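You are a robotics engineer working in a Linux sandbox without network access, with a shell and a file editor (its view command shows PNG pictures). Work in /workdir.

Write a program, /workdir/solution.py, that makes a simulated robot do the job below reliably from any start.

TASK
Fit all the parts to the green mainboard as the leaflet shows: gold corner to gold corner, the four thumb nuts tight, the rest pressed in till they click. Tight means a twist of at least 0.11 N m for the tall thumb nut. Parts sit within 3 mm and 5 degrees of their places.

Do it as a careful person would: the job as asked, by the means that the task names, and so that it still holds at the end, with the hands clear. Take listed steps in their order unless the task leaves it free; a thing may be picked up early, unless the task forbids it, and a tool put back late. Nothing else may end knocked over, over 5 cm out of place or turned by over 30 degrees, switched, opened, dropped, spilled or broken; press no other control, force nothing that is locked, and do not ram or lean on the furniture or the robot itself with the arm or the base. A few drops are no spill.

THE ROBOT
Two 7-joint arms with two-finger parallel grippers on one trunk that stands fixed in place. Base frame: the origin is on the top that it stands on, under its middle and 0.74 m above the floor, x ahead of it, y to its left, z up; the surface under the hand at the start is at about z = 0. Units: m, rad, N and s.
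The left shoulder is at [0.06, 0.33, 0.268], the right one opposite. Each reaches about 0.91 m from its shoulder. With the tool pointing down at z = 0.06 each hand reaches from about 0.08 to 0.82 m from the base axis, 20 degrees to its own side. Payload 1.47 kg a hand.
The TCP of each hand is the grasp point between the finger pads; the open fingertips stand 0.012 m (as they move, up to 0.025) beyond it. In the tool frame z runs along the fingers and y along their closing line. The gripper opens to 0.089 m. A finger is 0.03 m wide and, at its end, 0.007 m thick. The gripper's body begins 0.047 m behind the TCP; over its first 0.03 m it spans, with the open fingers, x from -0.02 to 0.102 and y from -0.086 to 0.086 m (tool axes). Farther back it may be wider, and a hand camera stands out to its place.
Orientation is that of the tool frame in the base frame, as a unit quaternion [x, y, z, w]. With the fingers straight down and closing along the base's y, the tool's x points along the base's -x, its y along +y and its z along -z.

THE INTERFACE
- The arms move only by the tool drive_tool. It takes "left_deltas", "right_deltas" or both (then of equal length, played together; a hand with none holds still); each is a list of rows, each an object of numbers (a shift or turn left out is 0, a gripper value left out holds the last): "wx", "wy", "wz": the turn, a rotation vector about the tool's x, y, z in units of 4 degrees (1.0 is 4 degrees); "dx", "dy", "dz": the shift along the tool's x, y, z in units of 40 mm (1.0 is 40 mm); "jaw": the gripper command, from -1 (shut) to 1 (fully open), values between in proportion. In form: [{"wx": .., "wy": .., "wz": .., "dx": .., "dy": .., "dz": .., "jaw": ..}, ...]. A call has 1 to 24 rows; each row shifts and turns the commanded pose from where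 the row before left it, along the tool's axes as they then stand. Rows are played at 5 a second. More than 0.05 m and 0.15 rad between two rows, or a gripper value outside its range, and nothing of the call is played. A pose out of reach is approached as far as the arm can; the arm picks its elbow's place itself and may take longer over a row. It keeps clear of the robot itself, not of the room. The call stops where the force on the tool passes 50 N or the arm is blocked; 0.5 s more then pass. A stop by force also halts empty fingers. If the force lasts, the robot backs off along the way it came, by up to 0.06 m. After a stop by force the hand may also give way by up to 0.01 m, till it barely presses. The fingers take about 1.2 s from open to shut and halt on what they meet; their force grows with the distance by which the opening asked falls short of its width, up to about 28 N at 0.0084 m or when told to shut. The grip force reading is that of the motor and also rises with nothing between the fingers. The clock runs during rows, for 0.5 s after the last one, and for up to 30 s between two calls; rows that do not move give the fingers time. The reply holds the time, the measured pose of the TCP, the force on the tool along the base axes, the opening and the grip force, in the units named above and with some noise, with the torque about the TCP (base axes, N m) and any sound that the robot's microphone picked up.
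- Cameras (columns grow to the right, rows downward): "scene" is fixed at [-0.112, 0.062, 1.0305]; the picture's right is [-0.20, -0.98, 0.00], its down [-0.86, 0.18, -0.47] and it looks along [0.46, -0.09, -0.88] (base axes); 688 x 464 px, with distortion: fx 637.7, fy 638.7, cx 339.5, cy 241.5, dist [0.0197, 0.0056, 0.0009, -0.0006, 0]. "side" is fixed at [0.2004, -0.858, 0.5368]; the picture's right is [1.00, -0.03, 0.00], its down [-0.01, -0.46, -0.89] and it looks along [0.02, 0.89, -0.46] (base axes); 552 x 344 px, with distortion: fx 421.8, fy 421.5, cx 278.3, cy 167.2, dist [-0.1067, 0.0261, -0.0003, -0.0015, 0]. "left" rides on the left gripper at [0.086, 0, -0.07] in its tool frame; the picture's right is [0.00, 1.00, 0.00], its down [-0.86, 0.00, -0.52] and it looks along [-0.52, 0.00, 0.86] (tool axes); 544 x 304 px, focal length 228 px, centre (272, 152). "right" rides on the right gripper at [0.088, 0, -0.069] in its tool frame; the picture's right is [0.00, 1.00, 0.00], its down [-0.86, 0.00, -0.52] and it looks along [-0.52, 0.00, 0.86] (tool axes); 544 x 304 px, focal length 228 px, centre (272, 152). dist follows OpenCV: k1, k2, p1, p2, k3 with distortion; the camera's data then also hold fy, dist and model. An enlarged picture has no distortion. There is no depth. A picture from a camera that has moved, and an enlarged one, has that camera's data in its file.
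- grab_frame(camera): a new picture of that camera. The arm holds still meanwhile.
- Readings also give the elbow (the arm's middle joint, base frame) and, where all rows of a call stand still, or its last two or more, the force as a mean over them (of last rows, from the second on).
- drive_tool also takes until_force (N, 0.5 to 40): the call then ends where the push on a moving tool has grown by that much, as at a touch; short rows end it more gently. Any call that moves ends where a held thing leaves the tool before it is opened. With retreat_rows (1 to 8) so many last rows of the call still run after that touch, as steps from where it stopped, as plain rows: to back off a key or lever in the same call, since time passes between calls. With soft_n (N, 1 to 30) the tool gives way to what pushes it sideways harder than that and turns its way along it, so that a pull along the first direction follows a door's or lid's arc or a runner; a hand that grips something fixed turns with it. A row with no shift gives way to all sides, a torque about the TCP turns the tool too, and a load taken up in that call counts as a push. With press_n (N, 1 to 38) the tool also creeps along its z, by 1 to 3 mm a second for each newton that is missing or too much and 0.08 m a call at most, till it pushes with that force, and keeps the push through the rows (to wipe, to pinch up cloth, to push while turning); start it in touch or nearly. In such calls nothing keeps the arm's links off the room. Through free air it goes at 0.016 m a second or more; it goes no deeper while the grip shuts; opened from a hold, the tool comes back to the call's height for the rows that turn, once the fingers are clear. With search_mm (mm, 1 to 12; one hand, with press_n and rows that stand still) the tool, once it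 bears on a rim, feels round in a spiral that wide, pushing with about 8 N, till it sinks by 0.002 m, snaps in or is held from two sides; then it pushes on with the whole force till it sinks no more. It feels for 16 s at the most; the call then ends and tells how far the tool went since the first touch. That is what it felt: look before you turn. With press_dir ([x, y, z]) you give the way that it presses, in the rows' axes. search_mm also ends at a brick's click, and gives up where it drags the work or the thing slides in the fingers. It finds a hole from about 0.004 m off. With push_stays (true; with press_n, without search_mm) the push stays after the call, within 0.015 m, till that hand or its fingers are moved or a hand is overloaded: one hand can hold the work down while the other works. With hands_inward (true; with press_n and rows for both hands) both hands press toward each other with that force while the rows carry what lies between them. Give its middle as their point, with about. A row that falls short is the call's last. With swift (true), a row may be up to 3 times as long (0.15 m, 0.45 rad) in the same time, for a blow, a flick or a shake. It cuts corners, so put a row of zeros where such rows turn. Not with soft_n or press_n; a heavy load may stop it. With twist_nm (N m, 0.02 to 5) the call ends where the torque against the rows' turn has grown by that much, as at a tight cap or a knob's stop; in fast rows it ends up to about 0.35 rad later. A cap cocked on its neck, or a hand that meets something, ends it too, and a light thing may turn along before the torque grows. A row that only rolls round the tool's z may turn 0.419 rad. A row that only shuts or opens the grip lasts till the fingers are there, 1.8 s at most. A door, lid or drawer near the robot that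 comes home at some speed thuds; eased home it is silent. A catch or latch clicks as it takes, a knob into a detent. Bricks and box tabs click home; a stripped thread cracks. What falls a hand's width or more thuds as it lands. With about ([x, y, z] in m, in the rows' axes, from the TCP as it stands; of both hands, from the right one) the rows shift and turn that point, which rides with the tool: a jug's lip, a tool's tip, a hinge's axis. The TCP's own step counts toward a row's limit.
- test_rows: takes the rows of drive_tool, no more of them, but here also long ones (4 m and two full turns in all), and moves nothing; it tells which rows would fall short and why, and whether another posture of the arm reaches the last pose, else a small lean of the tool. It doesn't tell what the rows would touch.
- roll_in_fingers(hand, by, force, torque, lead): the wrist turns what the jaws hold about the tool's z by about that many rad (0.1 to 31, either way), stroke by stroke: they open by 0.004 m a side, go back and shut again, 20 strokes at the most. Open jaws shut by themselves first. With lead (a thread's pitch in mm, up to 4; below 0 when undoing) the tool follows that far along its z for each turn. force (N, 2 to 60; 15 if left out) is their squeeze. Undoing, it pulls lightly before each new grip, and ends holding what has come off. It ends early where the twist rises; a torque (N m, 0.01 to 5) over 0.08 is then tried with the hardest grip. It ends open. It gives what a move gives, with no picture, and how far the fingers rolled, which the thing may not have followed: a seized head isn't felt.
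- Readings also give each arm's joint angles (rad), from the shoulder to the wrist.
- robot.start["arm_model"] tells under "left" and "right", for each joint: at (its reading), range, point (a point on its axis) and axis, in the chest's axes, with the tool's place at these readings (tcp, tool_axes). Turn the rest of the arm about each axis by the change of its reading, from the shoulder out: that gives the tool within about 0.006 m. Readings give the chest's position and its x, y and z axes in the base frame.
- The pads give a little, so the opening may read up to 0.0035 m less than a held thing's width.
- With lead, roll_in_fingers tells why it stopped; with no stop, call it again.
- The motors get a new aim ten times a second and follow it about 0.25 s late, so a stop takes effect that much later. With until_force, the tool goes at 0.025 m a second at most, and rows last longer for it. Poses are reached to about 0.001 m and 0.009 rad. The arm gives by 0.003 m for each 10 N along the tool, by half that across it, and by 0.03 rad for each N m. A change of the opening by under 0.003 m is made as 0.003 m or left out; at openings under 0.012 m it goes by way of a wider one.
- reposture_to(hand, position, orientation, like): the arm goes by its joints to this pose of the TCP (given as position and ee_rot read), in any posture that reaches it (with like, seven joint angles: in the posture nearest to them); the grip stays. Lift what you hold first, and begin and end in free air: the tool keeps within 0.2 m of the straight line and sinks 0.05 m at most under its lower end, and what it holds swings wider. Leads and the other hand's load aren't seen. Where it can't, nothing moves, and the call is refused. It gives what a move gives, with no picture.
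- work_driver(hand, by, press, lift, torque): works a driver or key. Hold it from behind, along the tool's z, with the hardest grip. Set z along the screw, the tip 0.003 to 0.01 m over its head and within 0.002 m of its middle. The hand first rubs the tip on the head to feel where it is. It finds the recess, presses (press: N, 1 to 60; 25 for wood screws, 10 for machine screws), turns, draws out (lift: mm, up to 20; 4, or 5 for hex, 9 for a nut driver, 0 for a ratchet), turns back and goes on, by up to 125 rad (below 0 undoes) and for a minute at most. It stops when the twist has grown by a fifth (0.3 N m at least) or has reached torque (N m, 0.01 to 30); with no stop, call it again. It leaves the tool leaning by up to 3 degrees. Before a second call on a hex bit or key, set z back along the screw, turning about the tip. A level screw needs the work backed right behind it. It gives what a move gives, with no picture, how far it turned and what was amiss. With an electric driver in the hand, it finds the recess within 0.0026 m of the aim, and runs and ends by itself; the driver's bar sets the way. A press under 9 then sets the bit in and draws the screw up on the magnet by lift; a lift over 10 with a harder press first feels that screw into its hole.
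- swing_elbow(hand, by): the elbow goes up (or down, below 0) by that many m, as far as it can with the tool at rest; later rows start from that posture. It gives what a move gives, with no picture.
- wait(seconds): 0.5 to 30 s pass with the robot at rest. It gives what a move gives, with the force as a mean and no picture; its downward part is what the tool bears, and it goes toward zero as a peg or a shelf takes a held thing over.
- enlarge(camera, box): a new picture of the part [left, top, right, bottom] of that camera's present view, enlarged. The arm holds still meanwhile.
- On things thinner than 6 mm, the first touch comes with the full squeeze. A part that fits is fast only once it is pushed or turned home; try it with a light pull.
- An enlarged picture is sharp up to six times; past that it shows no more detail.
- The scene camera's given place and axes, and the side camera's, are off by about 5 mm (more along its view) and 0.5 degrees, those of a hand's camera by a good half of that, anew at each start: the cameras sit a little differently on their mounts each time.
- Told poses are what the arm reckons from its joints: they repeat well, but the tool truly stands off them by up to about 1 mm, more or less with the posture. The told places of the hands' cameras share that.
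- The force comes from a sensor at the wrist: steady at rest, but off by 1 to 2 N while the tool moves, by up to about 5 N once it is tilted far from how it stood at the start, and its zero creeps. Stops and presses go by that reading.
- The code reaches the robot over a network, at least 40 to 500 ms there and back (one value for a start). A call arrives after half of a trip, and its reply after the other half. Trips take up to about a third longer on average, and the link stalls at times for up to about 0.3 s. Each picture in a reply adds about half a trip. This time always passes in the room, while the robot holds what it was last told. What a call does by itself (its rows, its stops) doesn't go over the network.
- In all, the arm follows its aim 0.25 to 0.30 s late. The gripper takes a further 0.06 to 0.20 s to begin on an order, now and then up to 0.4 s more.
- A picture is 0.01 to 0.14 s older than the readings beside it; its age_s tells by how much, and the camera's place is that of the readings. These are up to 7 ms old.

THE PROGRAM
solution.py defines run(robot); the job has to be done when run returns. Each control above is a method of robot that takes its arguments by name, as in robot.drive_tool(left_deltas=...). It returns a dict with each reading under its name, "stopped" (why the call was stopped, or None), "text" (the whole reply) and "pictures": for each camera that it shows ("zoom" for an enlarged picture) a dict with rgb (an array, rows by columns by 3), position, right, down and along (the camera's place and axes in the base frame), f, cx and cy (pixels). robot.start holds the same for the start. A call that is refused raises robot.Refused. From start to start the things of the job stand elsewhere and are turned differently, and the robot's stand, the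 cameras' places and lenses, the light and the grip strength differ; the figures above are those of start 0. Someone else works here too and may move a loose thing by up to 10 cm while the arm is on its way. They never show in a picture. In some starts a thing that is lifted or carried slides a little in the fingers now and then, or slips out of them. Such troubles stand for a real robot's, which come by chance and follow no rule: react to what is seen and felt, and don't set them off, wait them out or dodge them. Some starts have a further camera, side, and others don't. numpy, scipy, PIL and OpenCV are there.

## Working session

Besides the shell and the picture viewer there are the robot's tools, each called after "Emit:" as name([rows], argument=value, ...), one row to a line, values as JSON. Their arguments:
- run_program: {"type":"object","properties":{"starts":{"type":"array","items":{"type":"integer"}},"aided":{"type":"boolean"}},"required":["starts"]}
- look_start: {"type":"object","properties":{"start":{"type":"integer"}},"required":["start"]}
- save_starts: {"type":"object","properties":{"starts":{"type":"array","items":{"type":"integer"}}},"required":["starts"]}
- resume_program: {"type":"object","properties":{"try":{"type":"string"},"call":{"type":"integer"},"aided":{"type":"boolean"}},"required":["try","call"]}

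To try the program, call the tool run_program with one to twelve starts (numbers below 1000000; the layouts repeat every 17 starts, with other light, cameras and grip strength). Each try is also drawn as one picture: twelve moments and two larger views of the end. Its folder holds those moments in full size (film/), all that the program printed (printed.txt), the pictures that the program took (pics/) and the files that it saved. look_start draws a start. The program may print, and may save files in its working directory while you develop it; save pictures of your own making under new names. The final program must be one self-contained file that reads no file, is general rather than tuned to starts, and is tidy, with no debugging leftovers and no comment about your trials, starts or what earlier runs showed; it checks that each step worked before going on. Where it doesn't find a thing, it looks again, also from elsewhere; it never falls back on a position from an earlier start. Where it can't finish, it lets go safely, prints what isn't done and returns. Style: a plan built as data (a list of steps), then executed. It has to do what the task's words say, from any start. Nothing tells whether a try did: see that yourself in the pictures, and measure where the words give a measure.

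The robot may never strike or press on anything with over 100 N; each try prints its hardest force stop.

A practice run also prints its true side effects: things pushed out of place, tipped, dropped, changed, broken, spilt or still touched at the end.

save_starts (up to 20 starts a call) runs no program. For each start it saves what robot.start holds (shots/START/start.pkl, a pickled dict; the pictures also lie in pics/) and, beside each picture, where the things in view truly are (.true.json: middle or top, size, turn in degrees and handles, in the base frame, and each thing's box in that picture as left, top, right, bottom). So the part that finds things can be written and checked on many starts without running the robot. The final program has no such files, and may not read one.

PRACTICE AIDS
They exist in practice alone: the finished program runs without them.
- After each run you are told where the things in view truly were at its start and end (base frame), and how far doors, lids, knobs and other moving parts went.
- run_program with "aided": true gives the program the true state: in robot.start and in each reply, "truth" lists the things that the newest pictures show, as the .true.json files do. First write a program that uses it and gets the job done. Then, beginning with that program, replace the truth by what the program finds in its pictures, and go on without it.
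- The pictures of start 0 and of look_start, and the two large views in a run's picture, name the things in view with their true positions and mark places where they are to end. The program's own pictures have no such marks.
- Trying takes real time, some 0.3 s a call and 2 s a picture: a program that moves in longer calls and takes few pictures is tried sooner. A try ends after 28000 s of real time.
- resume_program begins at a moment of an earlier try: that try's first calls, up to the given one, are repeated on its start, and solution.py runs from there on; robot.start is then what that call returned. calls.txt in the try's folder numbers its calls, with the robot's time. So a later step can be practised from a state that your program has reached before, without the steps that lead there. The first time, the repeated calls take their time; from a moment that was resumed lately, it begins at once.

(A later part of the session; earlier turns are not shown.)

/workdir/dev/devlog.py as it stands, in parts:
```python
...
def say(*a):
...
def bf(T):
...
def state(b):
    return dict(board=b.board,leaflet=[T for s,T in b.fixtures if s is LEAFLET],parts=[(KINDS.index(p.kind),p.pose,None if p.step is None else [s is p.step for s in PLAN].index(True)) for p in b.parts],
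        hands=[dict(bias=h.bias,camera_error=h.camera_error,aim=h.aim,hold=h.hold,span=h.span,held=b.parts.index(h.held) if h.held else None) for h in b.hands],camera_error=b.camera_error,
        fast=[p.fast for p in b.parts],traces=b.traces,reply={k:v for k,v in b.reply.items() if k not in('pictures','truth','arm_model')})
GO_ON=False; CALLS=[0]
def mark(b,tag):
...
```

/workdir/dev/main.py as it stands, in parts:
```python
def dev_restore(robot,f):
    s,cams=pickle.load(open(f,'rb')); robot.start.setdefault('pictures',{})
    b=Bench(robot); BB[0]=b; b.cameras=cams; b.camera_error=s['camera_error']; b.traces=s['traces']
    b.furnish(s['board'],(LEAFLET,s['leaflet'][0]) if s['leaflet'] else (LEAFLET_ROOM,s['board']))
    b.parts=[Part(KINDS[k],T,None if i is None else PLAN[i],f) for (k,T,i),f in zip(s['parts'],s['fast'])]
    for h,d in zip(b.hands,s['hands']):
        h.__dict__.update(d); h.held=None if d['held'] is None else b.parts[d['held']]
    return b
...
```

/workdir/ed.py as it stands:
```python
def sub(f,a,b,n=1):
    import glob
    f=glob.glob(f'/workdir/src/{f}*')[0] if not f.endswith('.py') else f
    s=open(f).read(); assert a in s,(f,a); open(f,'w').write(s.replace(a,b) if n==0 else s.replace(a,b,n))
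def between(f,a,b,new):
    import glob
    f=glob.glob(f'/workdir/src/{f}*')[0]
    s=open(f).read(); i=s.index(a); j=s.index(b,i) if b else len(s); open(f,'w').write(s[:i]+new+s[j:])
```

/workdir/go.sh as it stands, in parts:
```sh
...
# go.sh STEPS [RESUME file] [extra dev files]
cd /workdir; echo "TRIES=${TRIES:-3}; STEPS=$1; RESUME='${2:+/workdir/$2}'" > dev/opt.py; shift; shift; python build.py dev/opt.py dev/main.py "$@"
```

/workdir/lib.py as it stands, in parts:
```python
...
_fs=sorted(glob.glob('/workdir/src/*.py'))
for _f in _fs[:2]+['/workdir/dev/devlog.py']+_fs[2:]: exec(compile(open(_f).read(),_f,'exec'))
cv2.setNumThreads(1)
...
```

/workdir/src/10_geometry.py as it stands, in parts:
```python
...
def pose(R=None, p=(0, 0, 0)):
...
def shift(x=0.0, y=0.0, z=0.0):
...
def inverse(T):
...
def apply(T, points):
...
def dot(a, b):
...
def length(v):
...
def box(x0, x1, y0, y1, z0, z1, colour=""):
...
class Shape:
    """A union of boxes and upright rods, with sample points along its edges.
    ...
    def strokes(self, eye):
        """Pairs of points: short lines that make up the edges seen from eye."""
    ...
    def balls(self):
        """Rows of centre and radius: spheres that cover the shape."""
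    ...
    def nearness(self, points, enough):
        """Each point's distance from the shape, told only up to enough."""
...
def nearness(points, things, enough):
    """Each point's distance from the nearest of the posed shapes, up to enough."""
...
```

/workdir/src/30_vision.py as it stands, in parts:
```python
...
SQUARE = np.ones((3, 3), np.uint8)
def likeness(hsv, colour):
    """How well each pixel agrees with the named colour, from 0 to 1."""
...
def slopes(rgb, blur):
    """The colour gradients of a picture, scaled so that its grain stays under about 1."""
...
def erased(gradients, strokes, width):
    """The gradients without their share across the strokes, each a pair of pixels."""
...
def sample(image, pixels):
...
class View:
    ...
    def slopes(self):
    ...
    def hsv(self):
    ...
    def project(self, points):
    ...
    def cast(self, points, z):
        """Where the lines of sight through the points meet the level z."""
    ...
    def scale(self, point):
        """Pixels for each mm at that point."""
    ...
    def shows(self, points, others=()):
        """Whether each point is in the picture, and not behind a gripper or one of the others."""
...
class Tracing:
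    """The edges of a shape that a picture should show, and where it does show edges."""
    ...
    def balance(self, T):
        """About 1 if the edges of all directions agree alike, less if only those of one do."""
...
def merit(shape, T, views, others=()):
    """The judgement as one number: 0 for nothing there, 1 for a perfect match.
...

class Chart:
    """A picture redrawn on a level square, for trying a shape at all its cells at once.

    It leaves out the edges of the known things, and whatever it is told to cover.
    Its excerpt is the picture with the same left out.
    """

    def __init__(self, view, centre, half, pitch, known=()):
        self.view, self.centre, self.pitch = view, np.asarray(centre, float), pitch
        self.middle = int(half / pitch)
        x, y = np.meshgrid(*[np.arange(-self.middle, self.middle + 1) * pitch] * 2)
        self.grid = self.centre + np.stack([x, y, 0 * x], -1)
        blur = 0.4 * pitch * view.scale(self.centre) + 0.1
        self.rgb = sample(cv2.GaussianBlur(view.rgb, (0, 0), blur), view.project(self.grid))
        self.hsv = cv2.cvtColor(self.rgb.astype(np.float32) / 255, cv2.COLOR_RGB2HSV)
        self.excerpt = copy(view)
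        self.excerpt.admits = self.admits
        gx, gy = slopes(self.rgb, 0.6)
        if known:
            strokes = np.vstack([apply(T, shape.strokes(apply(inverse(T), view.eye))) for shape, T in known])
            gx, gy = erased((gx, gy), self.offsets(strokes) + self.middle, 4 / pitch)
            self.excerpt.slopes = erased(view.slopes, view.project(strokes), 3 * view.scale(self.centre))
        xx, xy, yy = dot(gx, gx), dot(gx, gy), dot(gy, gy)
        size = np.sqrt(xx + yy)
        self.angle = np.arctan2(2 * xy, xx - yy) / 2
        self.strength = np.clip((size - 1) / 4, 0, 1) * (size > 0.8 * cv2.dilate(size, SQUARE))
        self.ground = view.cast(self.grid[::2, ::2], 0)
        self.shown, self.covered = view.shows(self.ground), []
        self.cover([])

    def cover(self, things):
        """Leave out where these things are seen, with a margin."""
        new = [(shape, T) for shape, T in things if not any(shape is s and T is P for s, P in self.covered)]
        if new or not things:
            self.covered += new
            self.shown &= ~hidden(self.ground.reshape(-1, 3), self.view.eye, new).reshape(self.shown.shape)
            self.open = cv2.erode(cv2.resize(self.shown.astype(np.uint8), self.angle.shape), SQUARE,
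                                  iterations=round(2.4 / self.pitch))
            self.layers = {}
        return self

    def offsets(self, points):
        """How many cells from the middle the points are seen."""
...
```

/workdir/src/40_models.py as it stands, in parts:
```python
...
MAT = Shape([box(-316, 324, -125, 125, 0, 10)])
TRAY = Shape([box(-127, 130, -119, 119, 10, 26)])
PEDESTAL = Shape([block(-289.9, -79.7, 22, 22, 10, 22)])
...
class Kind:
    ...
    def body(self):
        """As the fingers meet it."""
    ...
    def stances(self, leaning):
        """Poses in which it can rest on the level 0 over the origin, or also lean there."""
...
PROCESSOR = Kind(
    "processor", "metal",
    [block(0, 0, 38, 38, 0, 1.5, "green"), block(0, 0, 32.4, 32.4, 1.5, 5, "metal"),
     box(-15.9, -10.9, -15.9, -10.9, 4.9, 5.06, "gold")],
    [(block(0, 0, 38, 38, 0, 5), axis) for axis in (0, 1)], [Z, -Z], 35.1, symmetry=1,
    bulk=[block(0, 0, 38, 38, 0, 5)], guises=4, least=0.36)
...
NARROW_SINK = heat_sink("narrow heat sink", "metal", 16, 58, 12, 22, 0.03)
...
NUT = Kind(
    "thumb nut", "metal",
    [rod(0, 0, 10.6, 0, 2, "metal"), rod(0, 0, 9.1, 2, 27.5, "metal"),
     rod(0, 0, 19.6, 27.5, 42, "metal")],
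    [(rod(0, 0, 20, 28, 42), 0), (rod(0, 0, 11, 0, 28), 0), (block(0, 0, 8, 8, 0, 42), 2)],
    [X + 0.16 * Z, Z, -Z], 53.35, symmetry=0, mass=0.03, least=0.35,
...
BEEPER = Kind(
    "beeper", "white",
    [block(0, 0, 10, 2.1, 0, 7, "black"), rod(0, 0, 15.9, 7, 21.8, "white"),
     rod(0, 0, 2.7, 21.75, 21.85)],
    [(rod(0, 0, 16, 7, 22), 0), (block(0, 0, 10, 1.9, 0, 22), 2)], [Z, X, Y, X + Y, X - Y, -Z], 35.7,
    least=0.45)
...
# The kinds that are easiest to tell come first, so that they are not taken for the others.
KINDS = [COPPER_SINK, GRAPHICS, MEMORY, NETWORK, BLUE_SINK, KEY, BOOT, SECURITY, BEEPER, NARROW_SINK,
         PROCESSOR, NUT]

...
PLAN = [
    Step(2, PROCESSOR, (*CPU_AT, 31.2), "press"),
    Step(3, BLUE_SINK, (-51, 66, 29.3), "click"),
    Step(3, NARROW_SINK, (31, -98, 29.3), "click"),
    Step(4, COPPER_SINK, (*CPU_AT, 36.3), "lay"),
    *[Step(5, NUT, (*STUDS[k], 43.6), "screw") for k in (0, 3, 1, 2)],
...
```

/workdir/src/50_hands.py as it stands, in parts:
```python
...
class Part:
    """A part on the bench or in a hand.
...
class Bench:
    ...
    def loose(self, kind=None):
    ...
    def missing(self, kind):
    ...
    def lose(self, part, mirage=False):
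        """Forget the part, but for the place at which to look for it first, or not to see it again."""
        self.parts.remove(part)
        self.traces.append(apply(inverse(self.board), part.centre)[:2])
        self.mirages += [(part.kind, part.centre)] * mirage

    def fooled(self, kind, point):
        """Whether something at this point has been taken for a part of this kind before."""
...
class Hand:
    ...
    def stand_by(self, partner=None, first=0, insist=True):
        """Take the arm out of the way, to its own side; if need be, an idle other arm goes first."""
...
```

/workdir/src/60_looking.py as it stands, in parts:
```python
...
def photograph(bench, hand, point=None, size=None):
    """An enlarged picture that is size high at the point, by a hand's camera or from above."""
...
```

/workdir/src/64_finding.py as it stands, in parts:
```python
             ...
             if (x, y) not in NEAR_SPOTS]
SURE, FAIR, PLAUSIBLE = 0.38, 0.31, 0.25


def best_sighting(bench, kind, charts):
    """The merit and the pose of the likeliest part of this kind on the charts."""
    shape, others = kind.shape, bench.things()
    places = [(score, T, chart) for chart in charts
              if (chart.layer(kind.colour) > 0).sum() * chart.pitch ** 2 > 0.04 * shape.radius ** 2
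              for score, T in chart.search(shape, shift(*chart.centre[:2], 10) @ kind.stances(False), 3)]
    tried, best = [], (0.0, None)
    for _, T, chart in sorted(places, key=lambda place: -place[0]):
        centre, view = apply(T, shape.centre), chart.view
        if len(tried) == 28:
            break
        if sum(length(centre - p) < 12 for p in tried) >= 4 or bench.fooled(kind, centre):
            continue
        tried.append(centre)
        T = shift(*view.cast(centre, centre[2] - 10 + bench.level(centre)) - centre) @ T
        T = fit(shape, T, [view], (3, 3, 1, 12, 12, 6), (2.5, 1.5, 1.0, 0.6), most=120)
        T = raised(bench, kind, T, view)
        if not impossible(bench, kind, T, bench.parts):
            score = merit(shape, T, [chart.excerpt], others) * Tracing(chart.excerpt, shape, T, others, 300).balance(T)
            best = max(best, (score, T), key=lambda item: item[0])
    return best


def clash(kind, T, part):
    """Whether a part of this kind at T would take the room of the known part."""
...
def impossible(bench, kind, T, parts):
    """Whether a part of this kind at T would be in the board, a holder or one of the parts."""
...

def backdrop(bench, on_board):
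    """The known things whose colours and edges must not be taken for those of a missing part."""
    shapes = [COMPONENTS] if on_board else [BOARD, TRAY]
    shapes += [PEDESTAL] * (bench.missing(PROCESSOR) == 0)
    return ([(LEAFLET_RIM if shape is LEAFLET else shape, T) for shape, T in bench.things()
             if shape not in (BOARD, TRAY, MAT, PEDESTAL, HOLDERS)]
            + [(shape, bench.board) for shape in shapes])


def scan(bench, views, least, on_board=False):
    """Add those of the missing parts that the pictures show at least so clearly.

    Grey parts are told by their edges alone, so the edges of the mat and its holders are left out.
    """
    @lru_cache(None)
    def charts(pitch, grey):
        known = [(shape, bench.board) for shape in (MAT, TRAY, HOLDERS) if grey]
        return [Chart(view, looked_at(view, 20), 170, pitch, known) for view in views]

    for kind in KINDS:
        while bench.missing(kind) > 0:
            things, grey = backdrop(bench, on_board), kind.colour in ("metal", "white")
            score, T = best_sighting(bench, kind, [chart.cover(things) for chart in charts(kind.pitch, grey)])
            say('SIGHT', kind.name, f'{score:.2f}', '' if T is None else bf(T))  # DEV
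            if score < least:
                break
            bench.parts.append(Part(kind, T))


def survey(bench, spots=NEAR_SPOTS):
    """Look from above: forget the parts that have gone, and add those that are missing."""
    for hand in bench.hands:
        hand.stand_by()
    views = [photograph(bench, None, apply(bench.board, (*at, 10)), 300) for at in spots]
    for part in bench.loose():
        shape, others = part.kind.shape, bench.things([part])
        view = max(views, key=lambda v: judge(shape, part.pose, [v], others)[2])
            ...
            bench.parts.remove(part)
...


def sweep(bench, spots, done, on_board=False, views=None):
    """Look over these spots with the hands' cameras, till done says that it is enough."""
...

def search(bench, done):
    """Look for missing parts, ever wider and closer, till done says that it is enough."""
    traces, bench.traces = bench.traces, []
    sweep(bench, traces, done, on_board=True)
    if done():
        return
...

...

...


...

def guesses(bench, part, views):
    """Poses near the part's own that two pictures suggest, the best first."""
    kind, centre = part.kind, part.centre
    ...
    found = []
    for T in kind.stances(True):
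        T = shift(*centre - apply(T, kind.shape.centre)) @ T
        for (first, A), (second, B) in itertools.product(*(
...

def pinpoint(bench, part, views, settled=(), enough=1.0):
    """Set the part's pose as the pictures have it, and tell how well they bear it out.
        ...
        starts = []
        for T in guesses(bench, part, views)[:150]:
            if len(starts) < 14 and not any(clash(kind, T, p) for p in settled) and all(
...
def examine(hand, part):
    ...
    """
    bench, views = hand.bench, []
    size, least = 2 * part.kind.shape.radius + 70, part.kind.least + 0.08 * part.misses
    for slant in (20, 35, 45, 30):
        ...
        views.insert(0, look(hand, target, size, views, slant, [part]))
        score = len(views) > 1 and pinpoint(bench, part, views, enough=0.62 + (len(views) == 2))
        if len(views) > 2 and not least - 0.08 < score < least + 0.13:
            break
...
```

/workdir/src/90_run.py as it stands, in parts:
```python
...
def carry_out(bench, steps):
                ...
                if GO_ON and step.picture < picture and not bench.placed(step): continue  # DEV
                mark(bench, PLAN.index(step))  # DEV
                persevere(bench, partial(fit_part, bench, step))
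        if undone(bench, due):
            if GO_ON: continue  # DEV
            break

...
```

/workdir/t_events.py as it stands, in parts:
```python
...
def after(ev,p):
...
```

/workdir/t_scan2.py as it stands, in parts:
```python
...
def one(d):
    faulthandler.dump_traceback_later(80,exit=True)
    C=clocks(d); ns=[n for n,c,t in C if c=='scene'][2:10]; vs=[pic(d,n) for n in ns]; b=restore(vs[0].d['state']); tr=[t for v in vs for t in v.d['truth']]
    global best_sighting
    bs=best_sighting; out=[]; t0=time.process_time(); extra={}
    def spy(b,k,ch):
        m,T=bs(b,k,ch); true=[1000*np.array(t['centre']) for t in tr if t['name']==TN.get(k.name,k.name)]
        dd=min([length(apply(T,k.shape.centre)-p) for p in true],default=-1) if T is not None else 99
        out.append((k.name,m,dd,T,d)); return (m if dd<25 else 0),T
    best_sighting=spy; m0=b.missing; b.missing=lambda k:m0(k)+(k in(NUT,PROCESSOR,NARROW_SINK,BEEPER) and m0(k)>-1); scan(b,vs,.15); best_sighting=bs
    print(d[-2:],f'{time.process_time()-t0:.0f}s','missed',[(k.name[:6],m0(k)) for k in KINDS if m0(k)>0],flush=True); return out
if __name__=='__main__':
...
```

View /workdir/v/a.png

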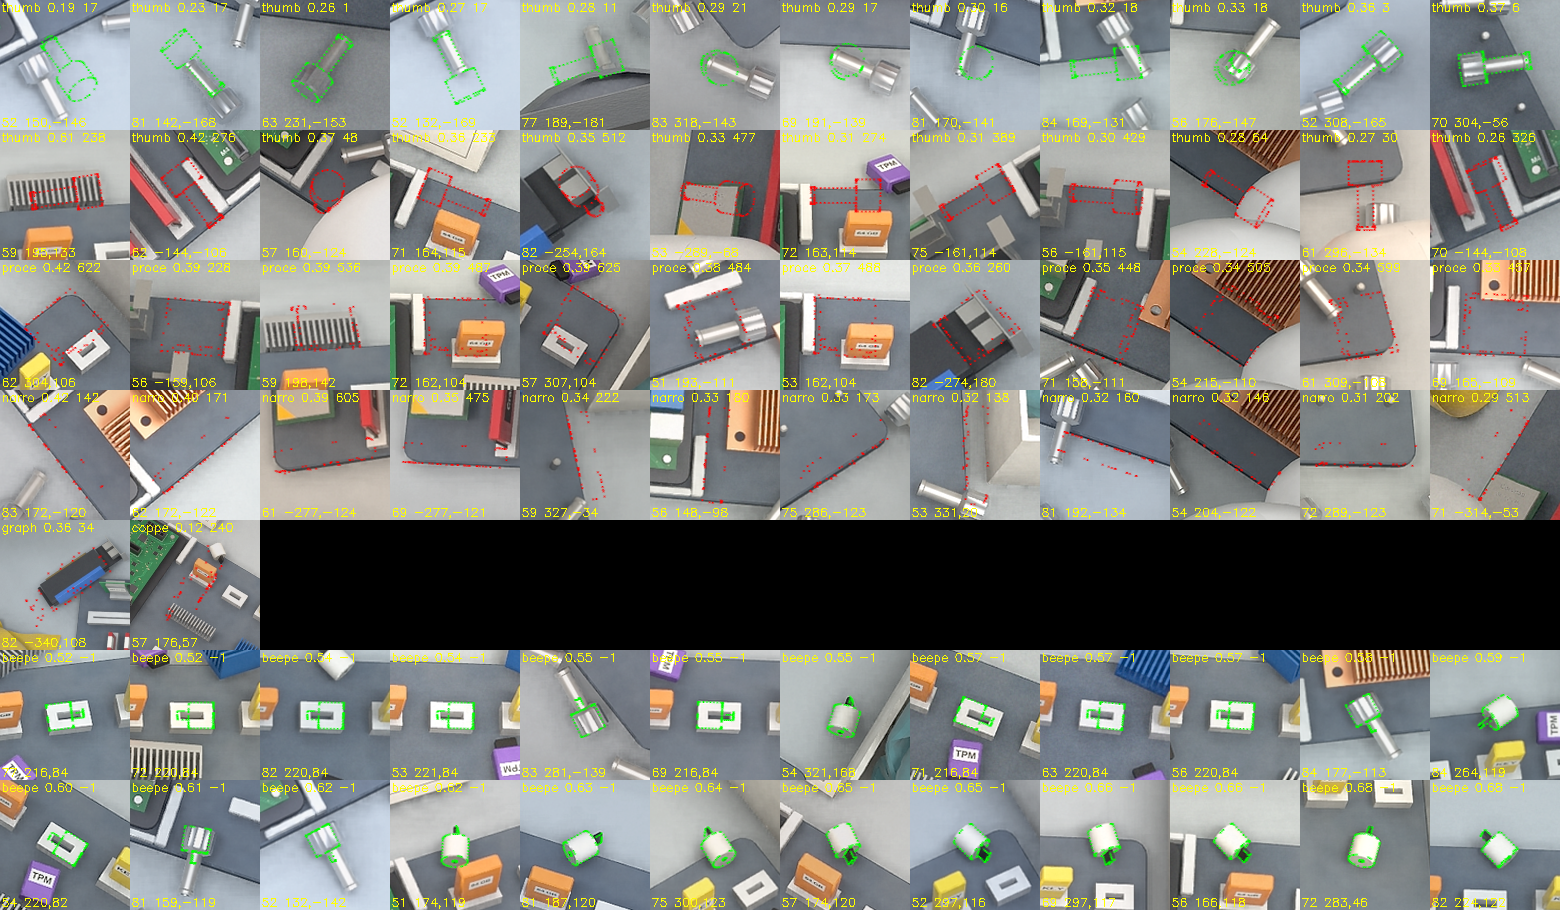

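```bash
cd /workdir && cat > /tmp/e.py <<'E'
from ed import *
sub('t_scan2.py','    faulthandler.dump_traceback_later(80,exit=True)\n','')
sub('t_scan2.py','k in(NUT,PROCESSOR,NARROW_SINK,BEEPER)','k in(NUT,PROCESSOR,NARROW_SINK,BEEPER)')
sub('t_scan2.py','def spy(b,k,ch):','def spy(b,k,*ch):'); sub('t_scan2.py','bs(b,k,ch)','bs(b,k,*ch)')
sub('40','''BEEPER, NARROW_SINK,
         PROCESSOR, NUT]''','''NARROW_SINK, PROCESSOR,
         NUT, BEEPER]''')
sub('64','''def best_sighting(bench, kind, charts):
    """The merit and the pose of the likeliest part of this kind on the charts."""
    shape, others = kind.shape, bench.things()
''','''def best_sighting(bench, kind, charts, doubtful):
    """The merit and the pose of the likeliest part of this kind on the charts."""
    shape, others = kind.shape, bench.things(doubtful)
''')
sub('64','impossible(bench, kind, T, bench.parts):','impossible(bench, kind, T, [p for p in bench.parts if p not in doubtful]):')
sub('64','def backdrop(bench, on_board):','def backdrop(bench, on_board, doubtful):')
sub('64','''for shape, T in bench.things()
             if shape not''','''for shape, T in bench.things(doubtful)
             if shape not''')
sub('64','''    Grey parts are told by their edges alone, so the edges of the mat and its holders are left out.
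''','''    Grey parts are told by their edges alone, so the edges of the mat and its holders are left out.
    A part may be found where one of a kind that is harder to tell was thought to be.
''')
between('64','    for kind in KINDS:\n        while bench.missing','def survey','''    for rank, kind in enumerate(KINDS):
        while bench.missing(kind) > 0:
            doubtful = [part for part in bench.loose() if part.kind in KINDS[rank + 1:]]
            things, grey = backdrop(bench, on_board, doubtful), kind.colour in ("metal", "white")
            score, T = best_sighting(bench, kind, [c.cover(things) for c in charts(kind.pitch, grey)], doubtful)
            say('SIGHT', kind.name, f'{score:.2f}', '' if T is None else bf(T))  # DEV
            if score < least:
                break
            new = Part(kind, T)
            bench.parts = [p for p in bench.parts if not (p in doubtful and clash(p.kind, p.pose, new))] + [new]


''')
E
python /tmp/e.py && timeout 330 python t_scan2.py 'runs/02[13]_start*' > /tmp/o.txt 2>&1; head -60 /tmp/o.txt | cut -c1-220; python t_fview.py
```

```text
52 27s missed []
51 27s missed []
53 24s missed [('proces', 1)]
54 26s missed [('thumb ', 1)]
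57 22s missed [('copper', 1), ('thumb ', 3)]
56 25s missed []
61 25s missed [('thumb ', 1)]
59 26s missed [('copper', 1)]
63 22s missed [('thumb ', 1)]
62 23s missed []
69 24s missed []
70 23s missed []
71 23s missed [('thumb ', 1)]
72 25s missed []
75 25s missed []
77 23s missed [('proces', 1)]
82 29s missed [('graphi', 1)]
83 25s missed []
84 25s missed []
```

View /workdir/v/a.png

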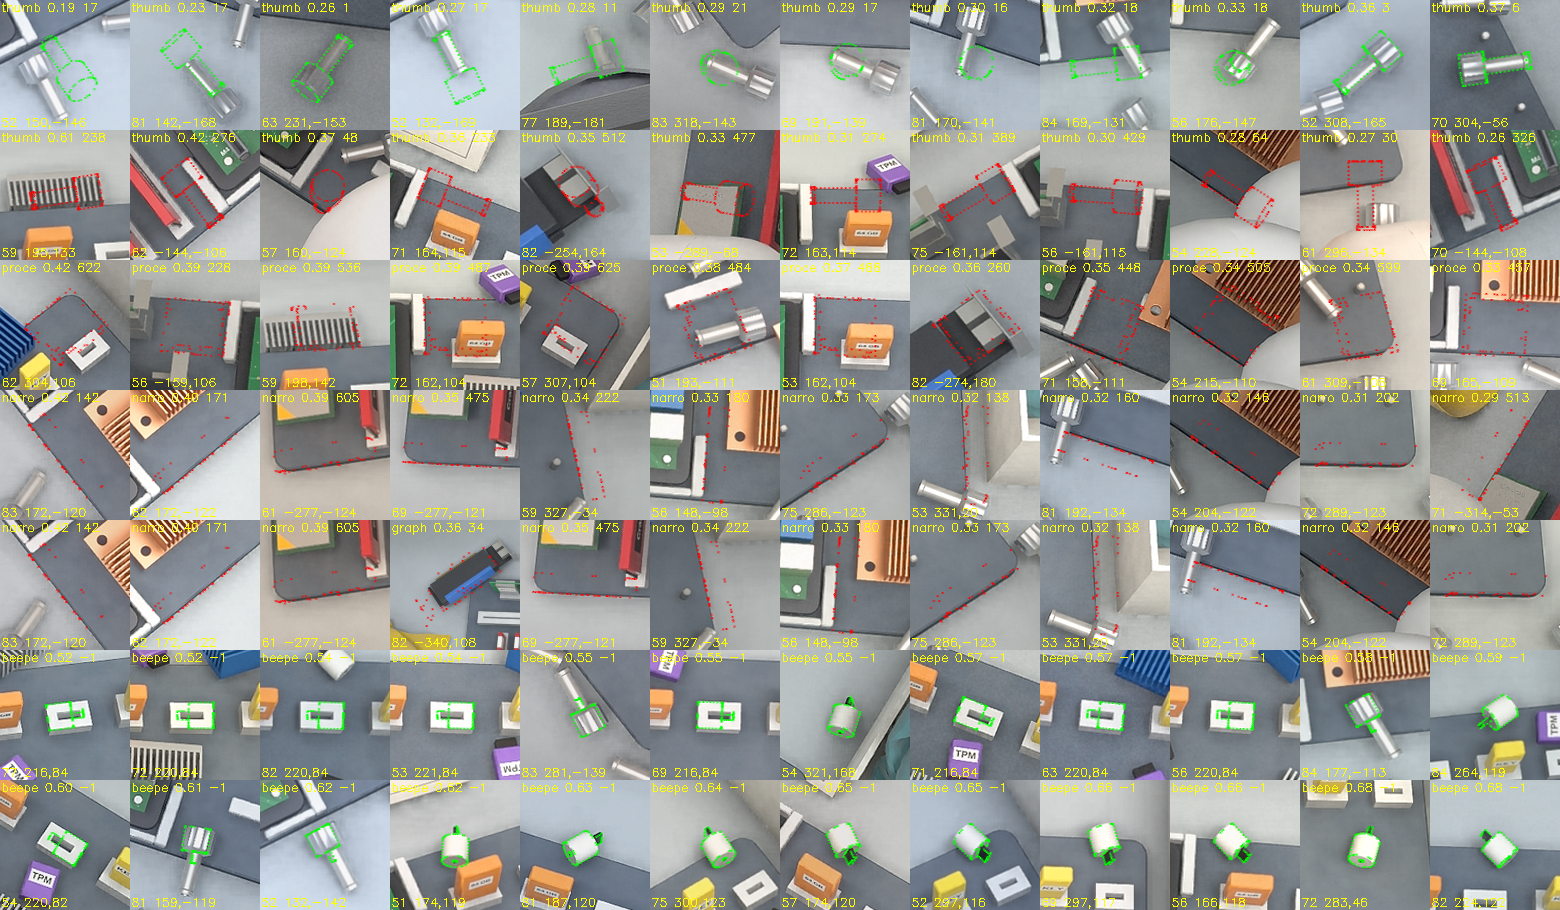

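```bash
cd /workdir && grep -h "MB" runs/023_start*/printed.txt | head -10; cat > /tmp/e.py <<'E'
from ed import *
between('30','class Chart:','    def cover','''class Chart:
    """A picture redrawn on a level square, for trying a shape at all its cells at once.

    It leaves out the edges of the known things, and whatever it is told to cover.
    """

    def __init__(self, view, centre, half, pitch, known=()):
        self.view, self.centre, self.pitch = view, np.asarray(centre, float), pitch
        self.middle = int(half / pitch)
        x, y = np.meshgrid(*[np.arange(-self.middle, self.middle + 1) * pitch] * 2)
        grid = self.centre + np.stack([x, y, 0 * x], -1)
        blur = 0.4 * pitch * view.scale(self.centre) + 0.1
        self.rgb = sample(cv2.GaussianBlur(view.rgb, (0, 0), blur), view.project(grid))
        self.hsv = cv2.cvtColor(self.rgb.astype(np.float32) / 255, cv2.COLOR_RGB2HSV)
        self.strokes = np.vstack([np.zeros((0, 2, 3))] + [
            apply(T, shape.strokes(apply(inverse(T), view.eye))) for shape, T in known])
        gx, gy = erased(slopes(self.rgb, 0.6), self.offsets(self.strokes) + self.middle, 4 / pitch)
        xx, xy, yy = dot(gx, gx), dot(gx, gy), dot(gy, gy)
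        size = np.sqrt(xx + yy)
        self.angle = np.arctan2(2 * xy, xx - yy) / 2
        self.strength = np.clip((size - 1) / 4, 0, 1) * (size > 0.8 * cv2.dilate(size, SQUARE))
        self.ground = view.cast(grid[::2, ::2], 0)
        self.shown, self.covered = view.shows(self.ground), []
        self.cover([])

    def excerpt(self):
        """The picture without what the chart leaves out."""
        view = copy(self.view)
        view.admits = self.admits
        view.slopes = erased(view.slopes, view.project(self.strokes), 3 * view.scale(self.centre))
        return view

''')
sub('64','''    tried, best = [], (0.0, None)
''','''    tried, best, excerpt = [], (0.0, None), lru_cache(3)(Chart.excerpt)
''')
sub('64','''score = merit(shape, T, [chart.excerpt], others) * Tracing(chart.excerpt, shape, T, others, 300).balance(T)''','''view = excerpt(chart)
            score = merit(shape, T, [view], others) * Tracing(view, shape, T, others, 300).balance(T)''')
sub('64','''    @lru_cache(None)
    def charts''','''    @lru_cache(1)
    def charts''')
sub('t_scan2.py',"flush=True); return out","__import__('resource').getrusage(0).ru_maxrss//1024,'MB',flush=True); return out")
E
python /tmp/e.py && timeout 400 python t_scan2.py 'runs/02[13]_start*' > /tmp/o.txt 2>&1; head -60 /tmp/o.txt | cut -c1-220; python t_fview.py
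```

```text
failed [] clock 2307.6 cpu 227 MB 295
failed [] clock 2464.4 cpu 236 MB 304
failed [] clock 2416.5 cpu 242 MB 314
failed [] clock 2438.3 cpu 189 MB 301
failed [0] clock 2630.8 cpu 326 MB 402
failed [6] clock 2784.8 cpu 369 MB 386
failed [] clock 2405.0 cpu 224 MB 294
failed [] clock 2259.1 cpu 182 MB 299
failed [] clock 2887.3 cpu 271 MB 297
failed [] clock 2254.0 cpu 236 MB 290
52 26s missed [] 313 MB
51 28s missed [] 328 MB
53 25s missed [('proces', 1)] 322 MB
54 26s missed [('thumb ', 1)] 328 MB
57 25s missed [('copper', 1), ('thumb ', 3)] 334 MB
56 27s missed [] 327 MB
61 28s missed [('thumb ', 1)] 327 MB
59 29s missed [('copper', 1)] 349 MB
63 26s missed [('thumb ', 1)] 349 MB
62 27s missed [] 327 MB
69 26s missed [] 349 MB
70 26s missed [] 334 MB
71 26s missed [('thumb ', 1)] 349 MB
72 27s missed [] 338 MB
77 25s missed [('proces', 1)] 341 MB
75 27s missed [] 349 MB
82 26s missed [('graphi', 1)] 352 MB
81 26s missed [] 341 MB
83 26s missed [] 352 MB
84 25s missed [] 341 MB
copper h [0.42 0.58 0.58 0.6  0.64 0.73 0.74 0.74 0.76 0.83] false [0.32 0.12]
graphics [0.36 0.47 0.48 0.49 0.51 0.52 0.52 0.52 0.52 0.53] false [0.36]
memory s [0.36 0.38 0.39 0.41 0.41 0.42 0.44 0.46 0.46 0.46] false []
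network  [0.27 0.45 0.49 0.51 0.52 0.53 0.53 0.54 0.54 0.54] false []
blue hea [0.32 0.47 0.48 0.48 0.51 0.52 0.58 0.6  0.62 0.63] false []
licence  [0.51 0.54 0.54 0.54 0.56 0.56 0.57 0.57 0.57 0.58] false []
boot mod [0.6  0.62 0.63 0.64 0.64 0.65 0.65 0.65 0.66 0.66] false []
security [0.39 0.39 0.45 0.51 0.56 0.58 0.6  0.63 0.66 0.66] false []
narrow h [0.37 0.39 0.51 0.51 0.51 0.52 0.53 0.53 0.54 0.56] false [0.4  0.39 0.39 0.36 0.34 0.33 0.31 0.3 ]
processo [0.45 0.48 0.5  0.51 0.56 0.57 0.57 0.58 0.58 0.59] false [0.36 0.31 0.28 0.27 0.26 0.26 0.25 0.25]
thumb nu [0.25 0.28 0.35 0.36 0.36 0.38 0.39 0.39 0.4  0.4 ] false [0.41 0.4  0.37 0.37 0.36 0.35 0.35 0.34]
beeper   [0.15 0.19 0.19 0.21 0.24 0.24 0.24 0.25 0.27 0.27 0.27 0.29 0.29 0.34 0.35 0.35 0.37 0.38 0.41 0.51 0.53 0.53 0.55 0.56] false []
```

View /workdir/v/a.png

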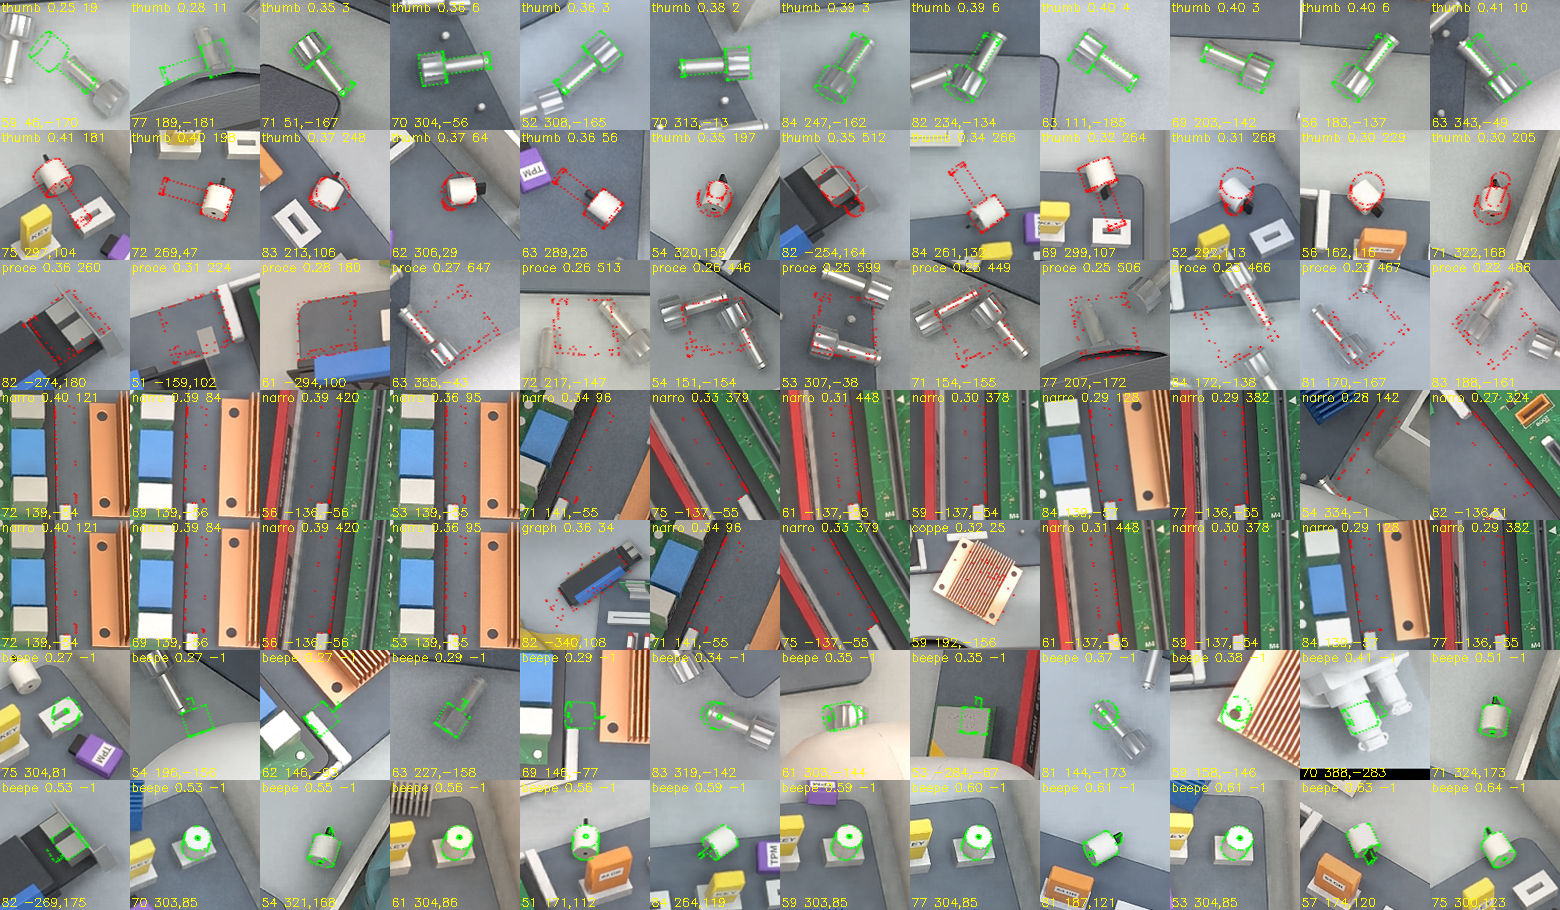

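```bash
cd /workdir && cat > /tmp/e.py <<'E'
from ed import *
sub('40','TRAY = Shape([box(-127, 130, -119, 119, 10, 26)])','TRAY = Shape([box(-129.5, 132.5, -120, 120, 10, 26)])')
sub('64','''    A part may be found where one of a kind that is harder to tell was thought to be.
''','''    A part may be found where one of a kind that is harder to tell was thought to be. As the
    beeper is much like a nut's head, only the very clear nuts come before it.
''')
sub('64','''    for rank, kind in enumerate(KINDS):
''','''    for rank, kind in enumerate([*KINDS, NUT]):
''')
sub('64','''            if score < least:
''','''            if score < (CERTAIN if KINDS[rank:] == [NUT, BEEPER] else least):
''')
sub('64','SURE, FAIR, PLAUSIBLE = 0.38, 0.31, 0.25','CERTAIN, SURE, FAIR, PLAUSIBLE = 0.47, 0.38, 0.31, 0.25')
sub('64','''def search(bench, done):
    """Look for missing parts, ever wider and closer, till done says that it is enough."""
    traces, bench.traces = bench.traces, []
    sweep(bench, traces, done, on_board=True)
''','''def overview(bench):
    """A picture of the whole bench, and which of its pixels show neither an arm nor a known part."""
    for hand in bench.hands:
        hand.stand_by()
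    view = photograph(bench, None)
    free = np.ones(view.rgb.shape[:2], np.uint8)
    for part in bench.parts:
        corners = view.project(apply(part.pose, part.kind.body.wire))
        cv2.fillConvexPoly(free, cv2.convexHull(corners.round().astype(np.int32)), 0)
    for hand in bench.hands:
        for centre, radius in zip(*hand.balls(hand.joints)):
            cv2.circle(free, view.project(centre).astype(int).tolist(), int(1.2 * radius * view.scale(centre)), 0, -1)
    return view, cv2.erode(free, SQUARE, iterations=2) > 0


def changes(before, after):
    """The patches in which two overviews differ by more than a soft shadow, as arrays of pixels."""
    old, new = (cv2.GaussianBlur(view.rgb, (0, 0), 0.7) for view, _ in (before, after))
    change = new - np.clip(new, cv2.erode(old, SQUARE), cv2.dilate(old, SQUARE)).astype(np.int16)
    change = np.clip(change + 128, 0, 255).astype(np.uint8)
    changed = (cv2.absdiff(change, cv2.medianBlur(change, 61)).max(-1) > 9) & before[1] & after[1]
    count, labels = cv2.connectedComponents(cv2.dilate(changed.astype(np.uint8), SQUARE, iterations=2))
    return [np.argwhere(changed & (labels == k)) for k in np.flatnonzero(np.bincount(labels[changed], minlength=count) > 12)]


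def surface_at(bench, view, pixel):
    """The point of the bench, or of a known thing on it, that the picture shows at this pixel."""
    ahead = view.eye + view.T[:3, :3] @ np.r_[(pixel - view.c) / view.f, 1]
    points = np.array([view.cast(ahead, z) for z in range(150, 0, -4)])
    return points[np.r_[np.flatnonzero(nearness(points, bench.things(), 5.0) < 4), -1][0]]


def follow_changes(bench, kind, trace):
    """Take a lost part to be where the bench looks other than before, and likest to that part."""
    view, _ = now = overview(bench)
    size, best = np.mean(np.prod(kind.shape.extent) / kind.shape.extent), (0.15, None)
    for patch in changes(bench.overview, now):
        point = surface_at(bench, view, patch.mean(0)[::-1]) + 4 * Z
        share = len(patch) / view.scale(point) ** 2 / size
        colour = min(0.25 + 2 * likeness(view.hsv[tuple(patch.T)], kind.colour).mean(), 1)
        score = colour * min(share / 0.5, 1, 2 / share) / (1 + length(point - trace) / 400)
        say('CHANGE', kind.name, f'{score:.2f} {share:.2f} {colour:.2f}', bf(pose(None, point)))  # DEV
        if not bench.fooled(kind, point):
            best = max(best, (score, point), key=lambda item: item[0])
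    if best[1] is not None:
        T = kind.stances(False)[0]
        bench.parts.append(Part(kind, shift(*best[1] - apply(T, kind.shape.centre)) @ T))


def search(bench, done):
    """Look for missing parts, ever wider and closer, till done says that it is enough."""
    traces, bench.traces = bench.traces, []
    for kind, point in traces:
        if bench.overview and bench.missing(kind) > 0:
            follow_changes(bench, kind, point)
    sweep(bench, [apply(inverse(bench.board), point)[:2] for _, point in traces], done, on_board=True)
''')
sub('50','self.traces.append(apply(inverse(self.board), part.centre)[:2])','self.traces.append((part.kind, part.centre))')
sub('64','''def guesses(bench, part, views):
    """Poses near the part's own that two pictures suggest, the best first."""''','''def guesses(part, views, wide):
    """Poses near the part's own that two pictures suggest, the best first; if wide, at any tilt."""''')
sub('64','''    for T in kind.stances(True):
''','''    for T in [*kind.stances(True), *map(pose, Rotation.random(1500, len(views)).as_matrix()[:1500 * wide])]:
''')
sub('64','def pinpoint(bench, part, views, settled=(), enough=1.0):','def pinpoint(bench, part, views, settled=(), enough=1.0, wide=False):')
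sub('64','guesses(bench, part, views)[:150]','guesses(part, views, wide)[:150]')
sub('64','''    bench, views = hand.bench, []
''','''    bench, views, score = hand.bench, [], 0.0
''')
sub('64','''        score = len(views) > 1 and pinpoint(bench, part, views, enough=0.62 + (len(views) == 2))
''','''        if len(views) > 1:
            score = pinpoint(bench, part, views, (), 0.62 + (len(views) == 2), len(views) > 2 and score < CERTAIN)
''')
sub('90','''                mark(bench, PLAN.index(step))  # DEV
''','''                mark(bench, PLAN.index(step))  # DEV
                if bench.overview is None or len(bench.parts) == len(PLAN):
                    with suppress(Setback):
                        bench.overview = overview(bench)
''')
sub('dev/devlog.py',"traces=b.traces,","traces=[(KINDS.index(k),p) for k,p in b.traces],")
sub('dev/main.py',"b.traces=s['traces']","b.traces=[(KINDS[t[0]],t[1]) for t in s['traces'] if isinstance(t,tuple)]")
E
python /tmp/e.py; S=1 W=170 ./lg.sh 023_75 0 1 | head -40; cat lg.sh; grep -n "SETBACK\|=====" runs/023_start75/log.txt | cut -c1-130 | tail -40
```

```text
[54] ===== 0 clock 53.8 pic 20 call 42
[88] PIN processor -> 0.54 [-289.8 -80.4 21.5] r[-1.3 0.7 -90.6]
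[91] PIN processor -> 0.56 [-290.1 -80.3 21.6] r[-0.1 0.3 -0]
[91] PIN memory stick -> 0.76 [-247.2 -47.8 11.8] r[0.1 0.8 0.1]
[91] PICK left c3.6 ['Site', 'Site'] tilt 15/15 38.0 [45.0, 47.0] [0 -7.6 4.5]
[97] CONFIRM 0.72 [0.73 0.95 1] [-0.38 -0.13 -0.01]
[107]  l [-87.8 118.6 203.5] F [-0.4 0.5 -0.1] w0.0 stopped (left hand): the held thing left the tool heard: thud
[107] SETBACK the processor slipped out of the fingers 24
[109] SIGHT processor 0.57 [-54.2 65.6 28.6] r[4.2 -0.2 0.7]
[115] PIN processor -> 0.00 [-53.7 65.5 27.1] r[6.4 -4.7 0.5]
[122] PIN processor -> 0.41 [-55.6 65.5 30.1] r[0.4 -2.3 0]
[122] PICK left c3.6 ['Site', 'Site'] tilt 17/15 38.0 [50.0, 47.0] [-7.6 0 4.5]
[127] CONFIRM 0.48 [0.59 0.65 1] [0.21 0.55 0.04]
[131]  l [-56.4 66.8 62.9] F [0 0.6 1.5] w49.6  TOUCH 
[134] SETBACK the fingers did not get round the processor 29
[141] PIN processor -> 0.45 [-46.3 65.9 28.4] r[2.3 -6.9 2.9]
[146] PIN processor -> 0.43 [-47.2 65.9 29] r[2.2 -0.4 0.2]
[150] PIN processor -> 0.40 [-47.5 66.1 28.6] r[-0.2 2.9 0.8]
[150] PICK left c4.3 ['Site', 'Site'] tilt 12/15 38.0 [50.0, 47.0] [0 -7.6 4.5]
[154] CONFIRM 0.53 [0.64 0.67 0.9] [-0.38 -0.35 -0.04]
[162]  l [-44.4 65.2 90.5] F [-0.1 0 -0.1] w0.0  the held thing left the tool 
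[162] SETBACK the processor slipped out of the fingers 34
[166] SIGHT processor 0.56 [-48.2 64.6 28.2] r[10.8 -9.6 178.9]
[171] PIN processor -> 0.47 [-53 65.3 27.7] r[-2.3 -9.1 91.6]
[176] PIN processor -> 0.42 [-51.9 65.3 27.5] r[1.2 5.1 -179.6]
[176] SETBACK the fingers cannot get at the processor 38
[184] ===== 0 clock 183.9 pic 38 call 96
[191] PIN processor -> 0.50 [-50.1 64.9 27] r[7.8 -1.8 -88.7]
[194] PIN processor -> 0.51 [-50.4 64.7 26.9] r[5 -3.6 2.1]
[194] SETBACK the fingers cannot get at the processor 41
[202] PIN processor -> 0.44 [-48 65.4 29.7] r[0.3 0.6 -90.7]
[206] PIN processor -> 0.39 [-47.9 63.5 28.6] r[11.9 0.8 0]
[209] PIN processor -> 0.32 [-48.1 64.2 27.9] r[9.8 -10.4 89.3]
[209] SETBACK the processor is not where it was seen 45
[214] SIGHT processor 0.33 [-118.3 104.1 28] r[-10.1 -10.7 89.7]
[216] SIGHT processor 0.40 [-158.9 104.8 12.1] r[-8.1 -0.8 0.1]
[225] PIN processor -> 0.30 [-159.3 107.5 6.9] r[-0.5 -6.1 -179.6]
[229] PIN processor -> 0.27 [-158.9 107.6 6.3] r[-1.4 -3.9 -179.8]
[232] PIN processor -> 0.23 [-158.2 108.1 4.5] r[3.6 -3 90.2]
[232] SETBACK the processor is not where it was seen 58
#!/bin/bash
# lg.sh run_start from [to]   compact log between step marks; S=1: only events
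sed -n "/===== $2 /,/===== ${3:-end} /p" /workdir/runs/${1%_*}_start${1#*_}/log.txt | sed 's/ q \[[^]]*\]//; s/  */ /g; s/\[ /[/g; s/ \]/]/g; s/array//g; s/stopped in row [0-9]* ([a-z]* hand)://; s/|[0-9]*\]/]/; s/INSPECT \([0-9. ]*\) \[.*moved/INSP \1/; s/ e \[[^]]*\] [0-9.]* F/ F/; s/\.\([] ]\)/\1/g; s/PIN \([a-z ]*\) \[[^]]*\]/PIN \1/' | grep -v -e ' VIEW ' -e ANCHOR | if [ -n "$S" ]; then grep -v '^\[[0-9]*\]  *[lr] .*w[0-9.]* $'; else cat; fi | cut -c1-${W:-170}
52:[54|35] ===== 0 clock 53.8 pic 20 call 42
71:[107|39] SETBACK the processor slipped out of the fingers 24
90:[134|43] SETBACK the fingers did not get round the processor 29
111:[162|47] SETBACK the processor slipped out of the fingers 34
124:[176|55] SETBACK the fingers cannot get at the processor 38
126:[184|55] ===== 0 clock 183.9 pic 38 call 96
135:[194|59] SETBACK the fingers cannot get at the processor 41
147:[209|63] SETBACK the processor is not where it was seen 45
165:[232|70] SETBACK the processor is not where it was seen 58
178:[246|73] SETBACK the processor is not where it was seen 62
180:[251|73] ===== 1 clock 251.0 pic 62 call 140
223:[305|79] ===== 2 clock 305.0 pic 72 call 173
289:[389|90] ===== 3 clock 389.3 pic 86 call 226
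335:[450|95] ===== 4 clock 450.3 pic 96 call 265
415:[708|104] ===== 5 clock 708.3 pic 112 call 331
442:[748|110] SETBACK the thumb nut slipped out of the fingers 116
523:[1024|121] ===== 6 clock 1024.0 pic 133 call 422
604:[1296|133] ===== 7 clock 1296.0 pic 151 call 492
674:[1550|143] ===== 8 clock 1550.5 pic 167 call 552
716:[1610|150] ===== 9 clock 1610.1 pic 177 call 584
762:[1678|162] ===== 10 clock 1677.9 pic 187 call 619
804:[1732|169] ===== 11 clock 1731.5 pic 197 call 652
853:[1795|176] ===== 12 clock 1794.8 pic 207 call 692
913:[1880|194] ===== 13 clock 1880.0 pic 221 call 743
952:[1930|199] SETBACK the part has turned in the fingers 231
963:[1941|201] SETBACK the part has turned in the fingers 235
971:[1951|203] SETBACK the part has turned in the fingers 237
1041:[2053|213] ===== 14 clock 2053.2 pic 252 call 849
1062:[2096|226] SETBACK the beeper slipped out of the fingers 256
1077:[2114|233] SETBACK the beeper is not where it was seen 260
1094:[2144|241] SETBACK the beeper is not where it was seen 264
1110:[2168|249] SETBACK the beeper is not where it was seen 268
1113:[2175|249] ===== 15 clock 2175.1 pic 268 call 900
1158:[2230|255] ===== 14 clock 2230.3 pic 278 call 936
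1216:[2340|284] SETBACK no room for the right hand to come near 296
1233:[2374|293] SETBACK no room for the right hand to come near 298
1250:[2409|302] SETBACK no room for the right hand to come near 300
1313:[2501|314] ===== 16 clock 2501.2 pic 312 call 1081
1359:[2562|320] ===== 17 clock 2561.6 pic 322 call 1118
1407:[2624|326] ===== end clock 2624.1 pic 332 call 1157
```

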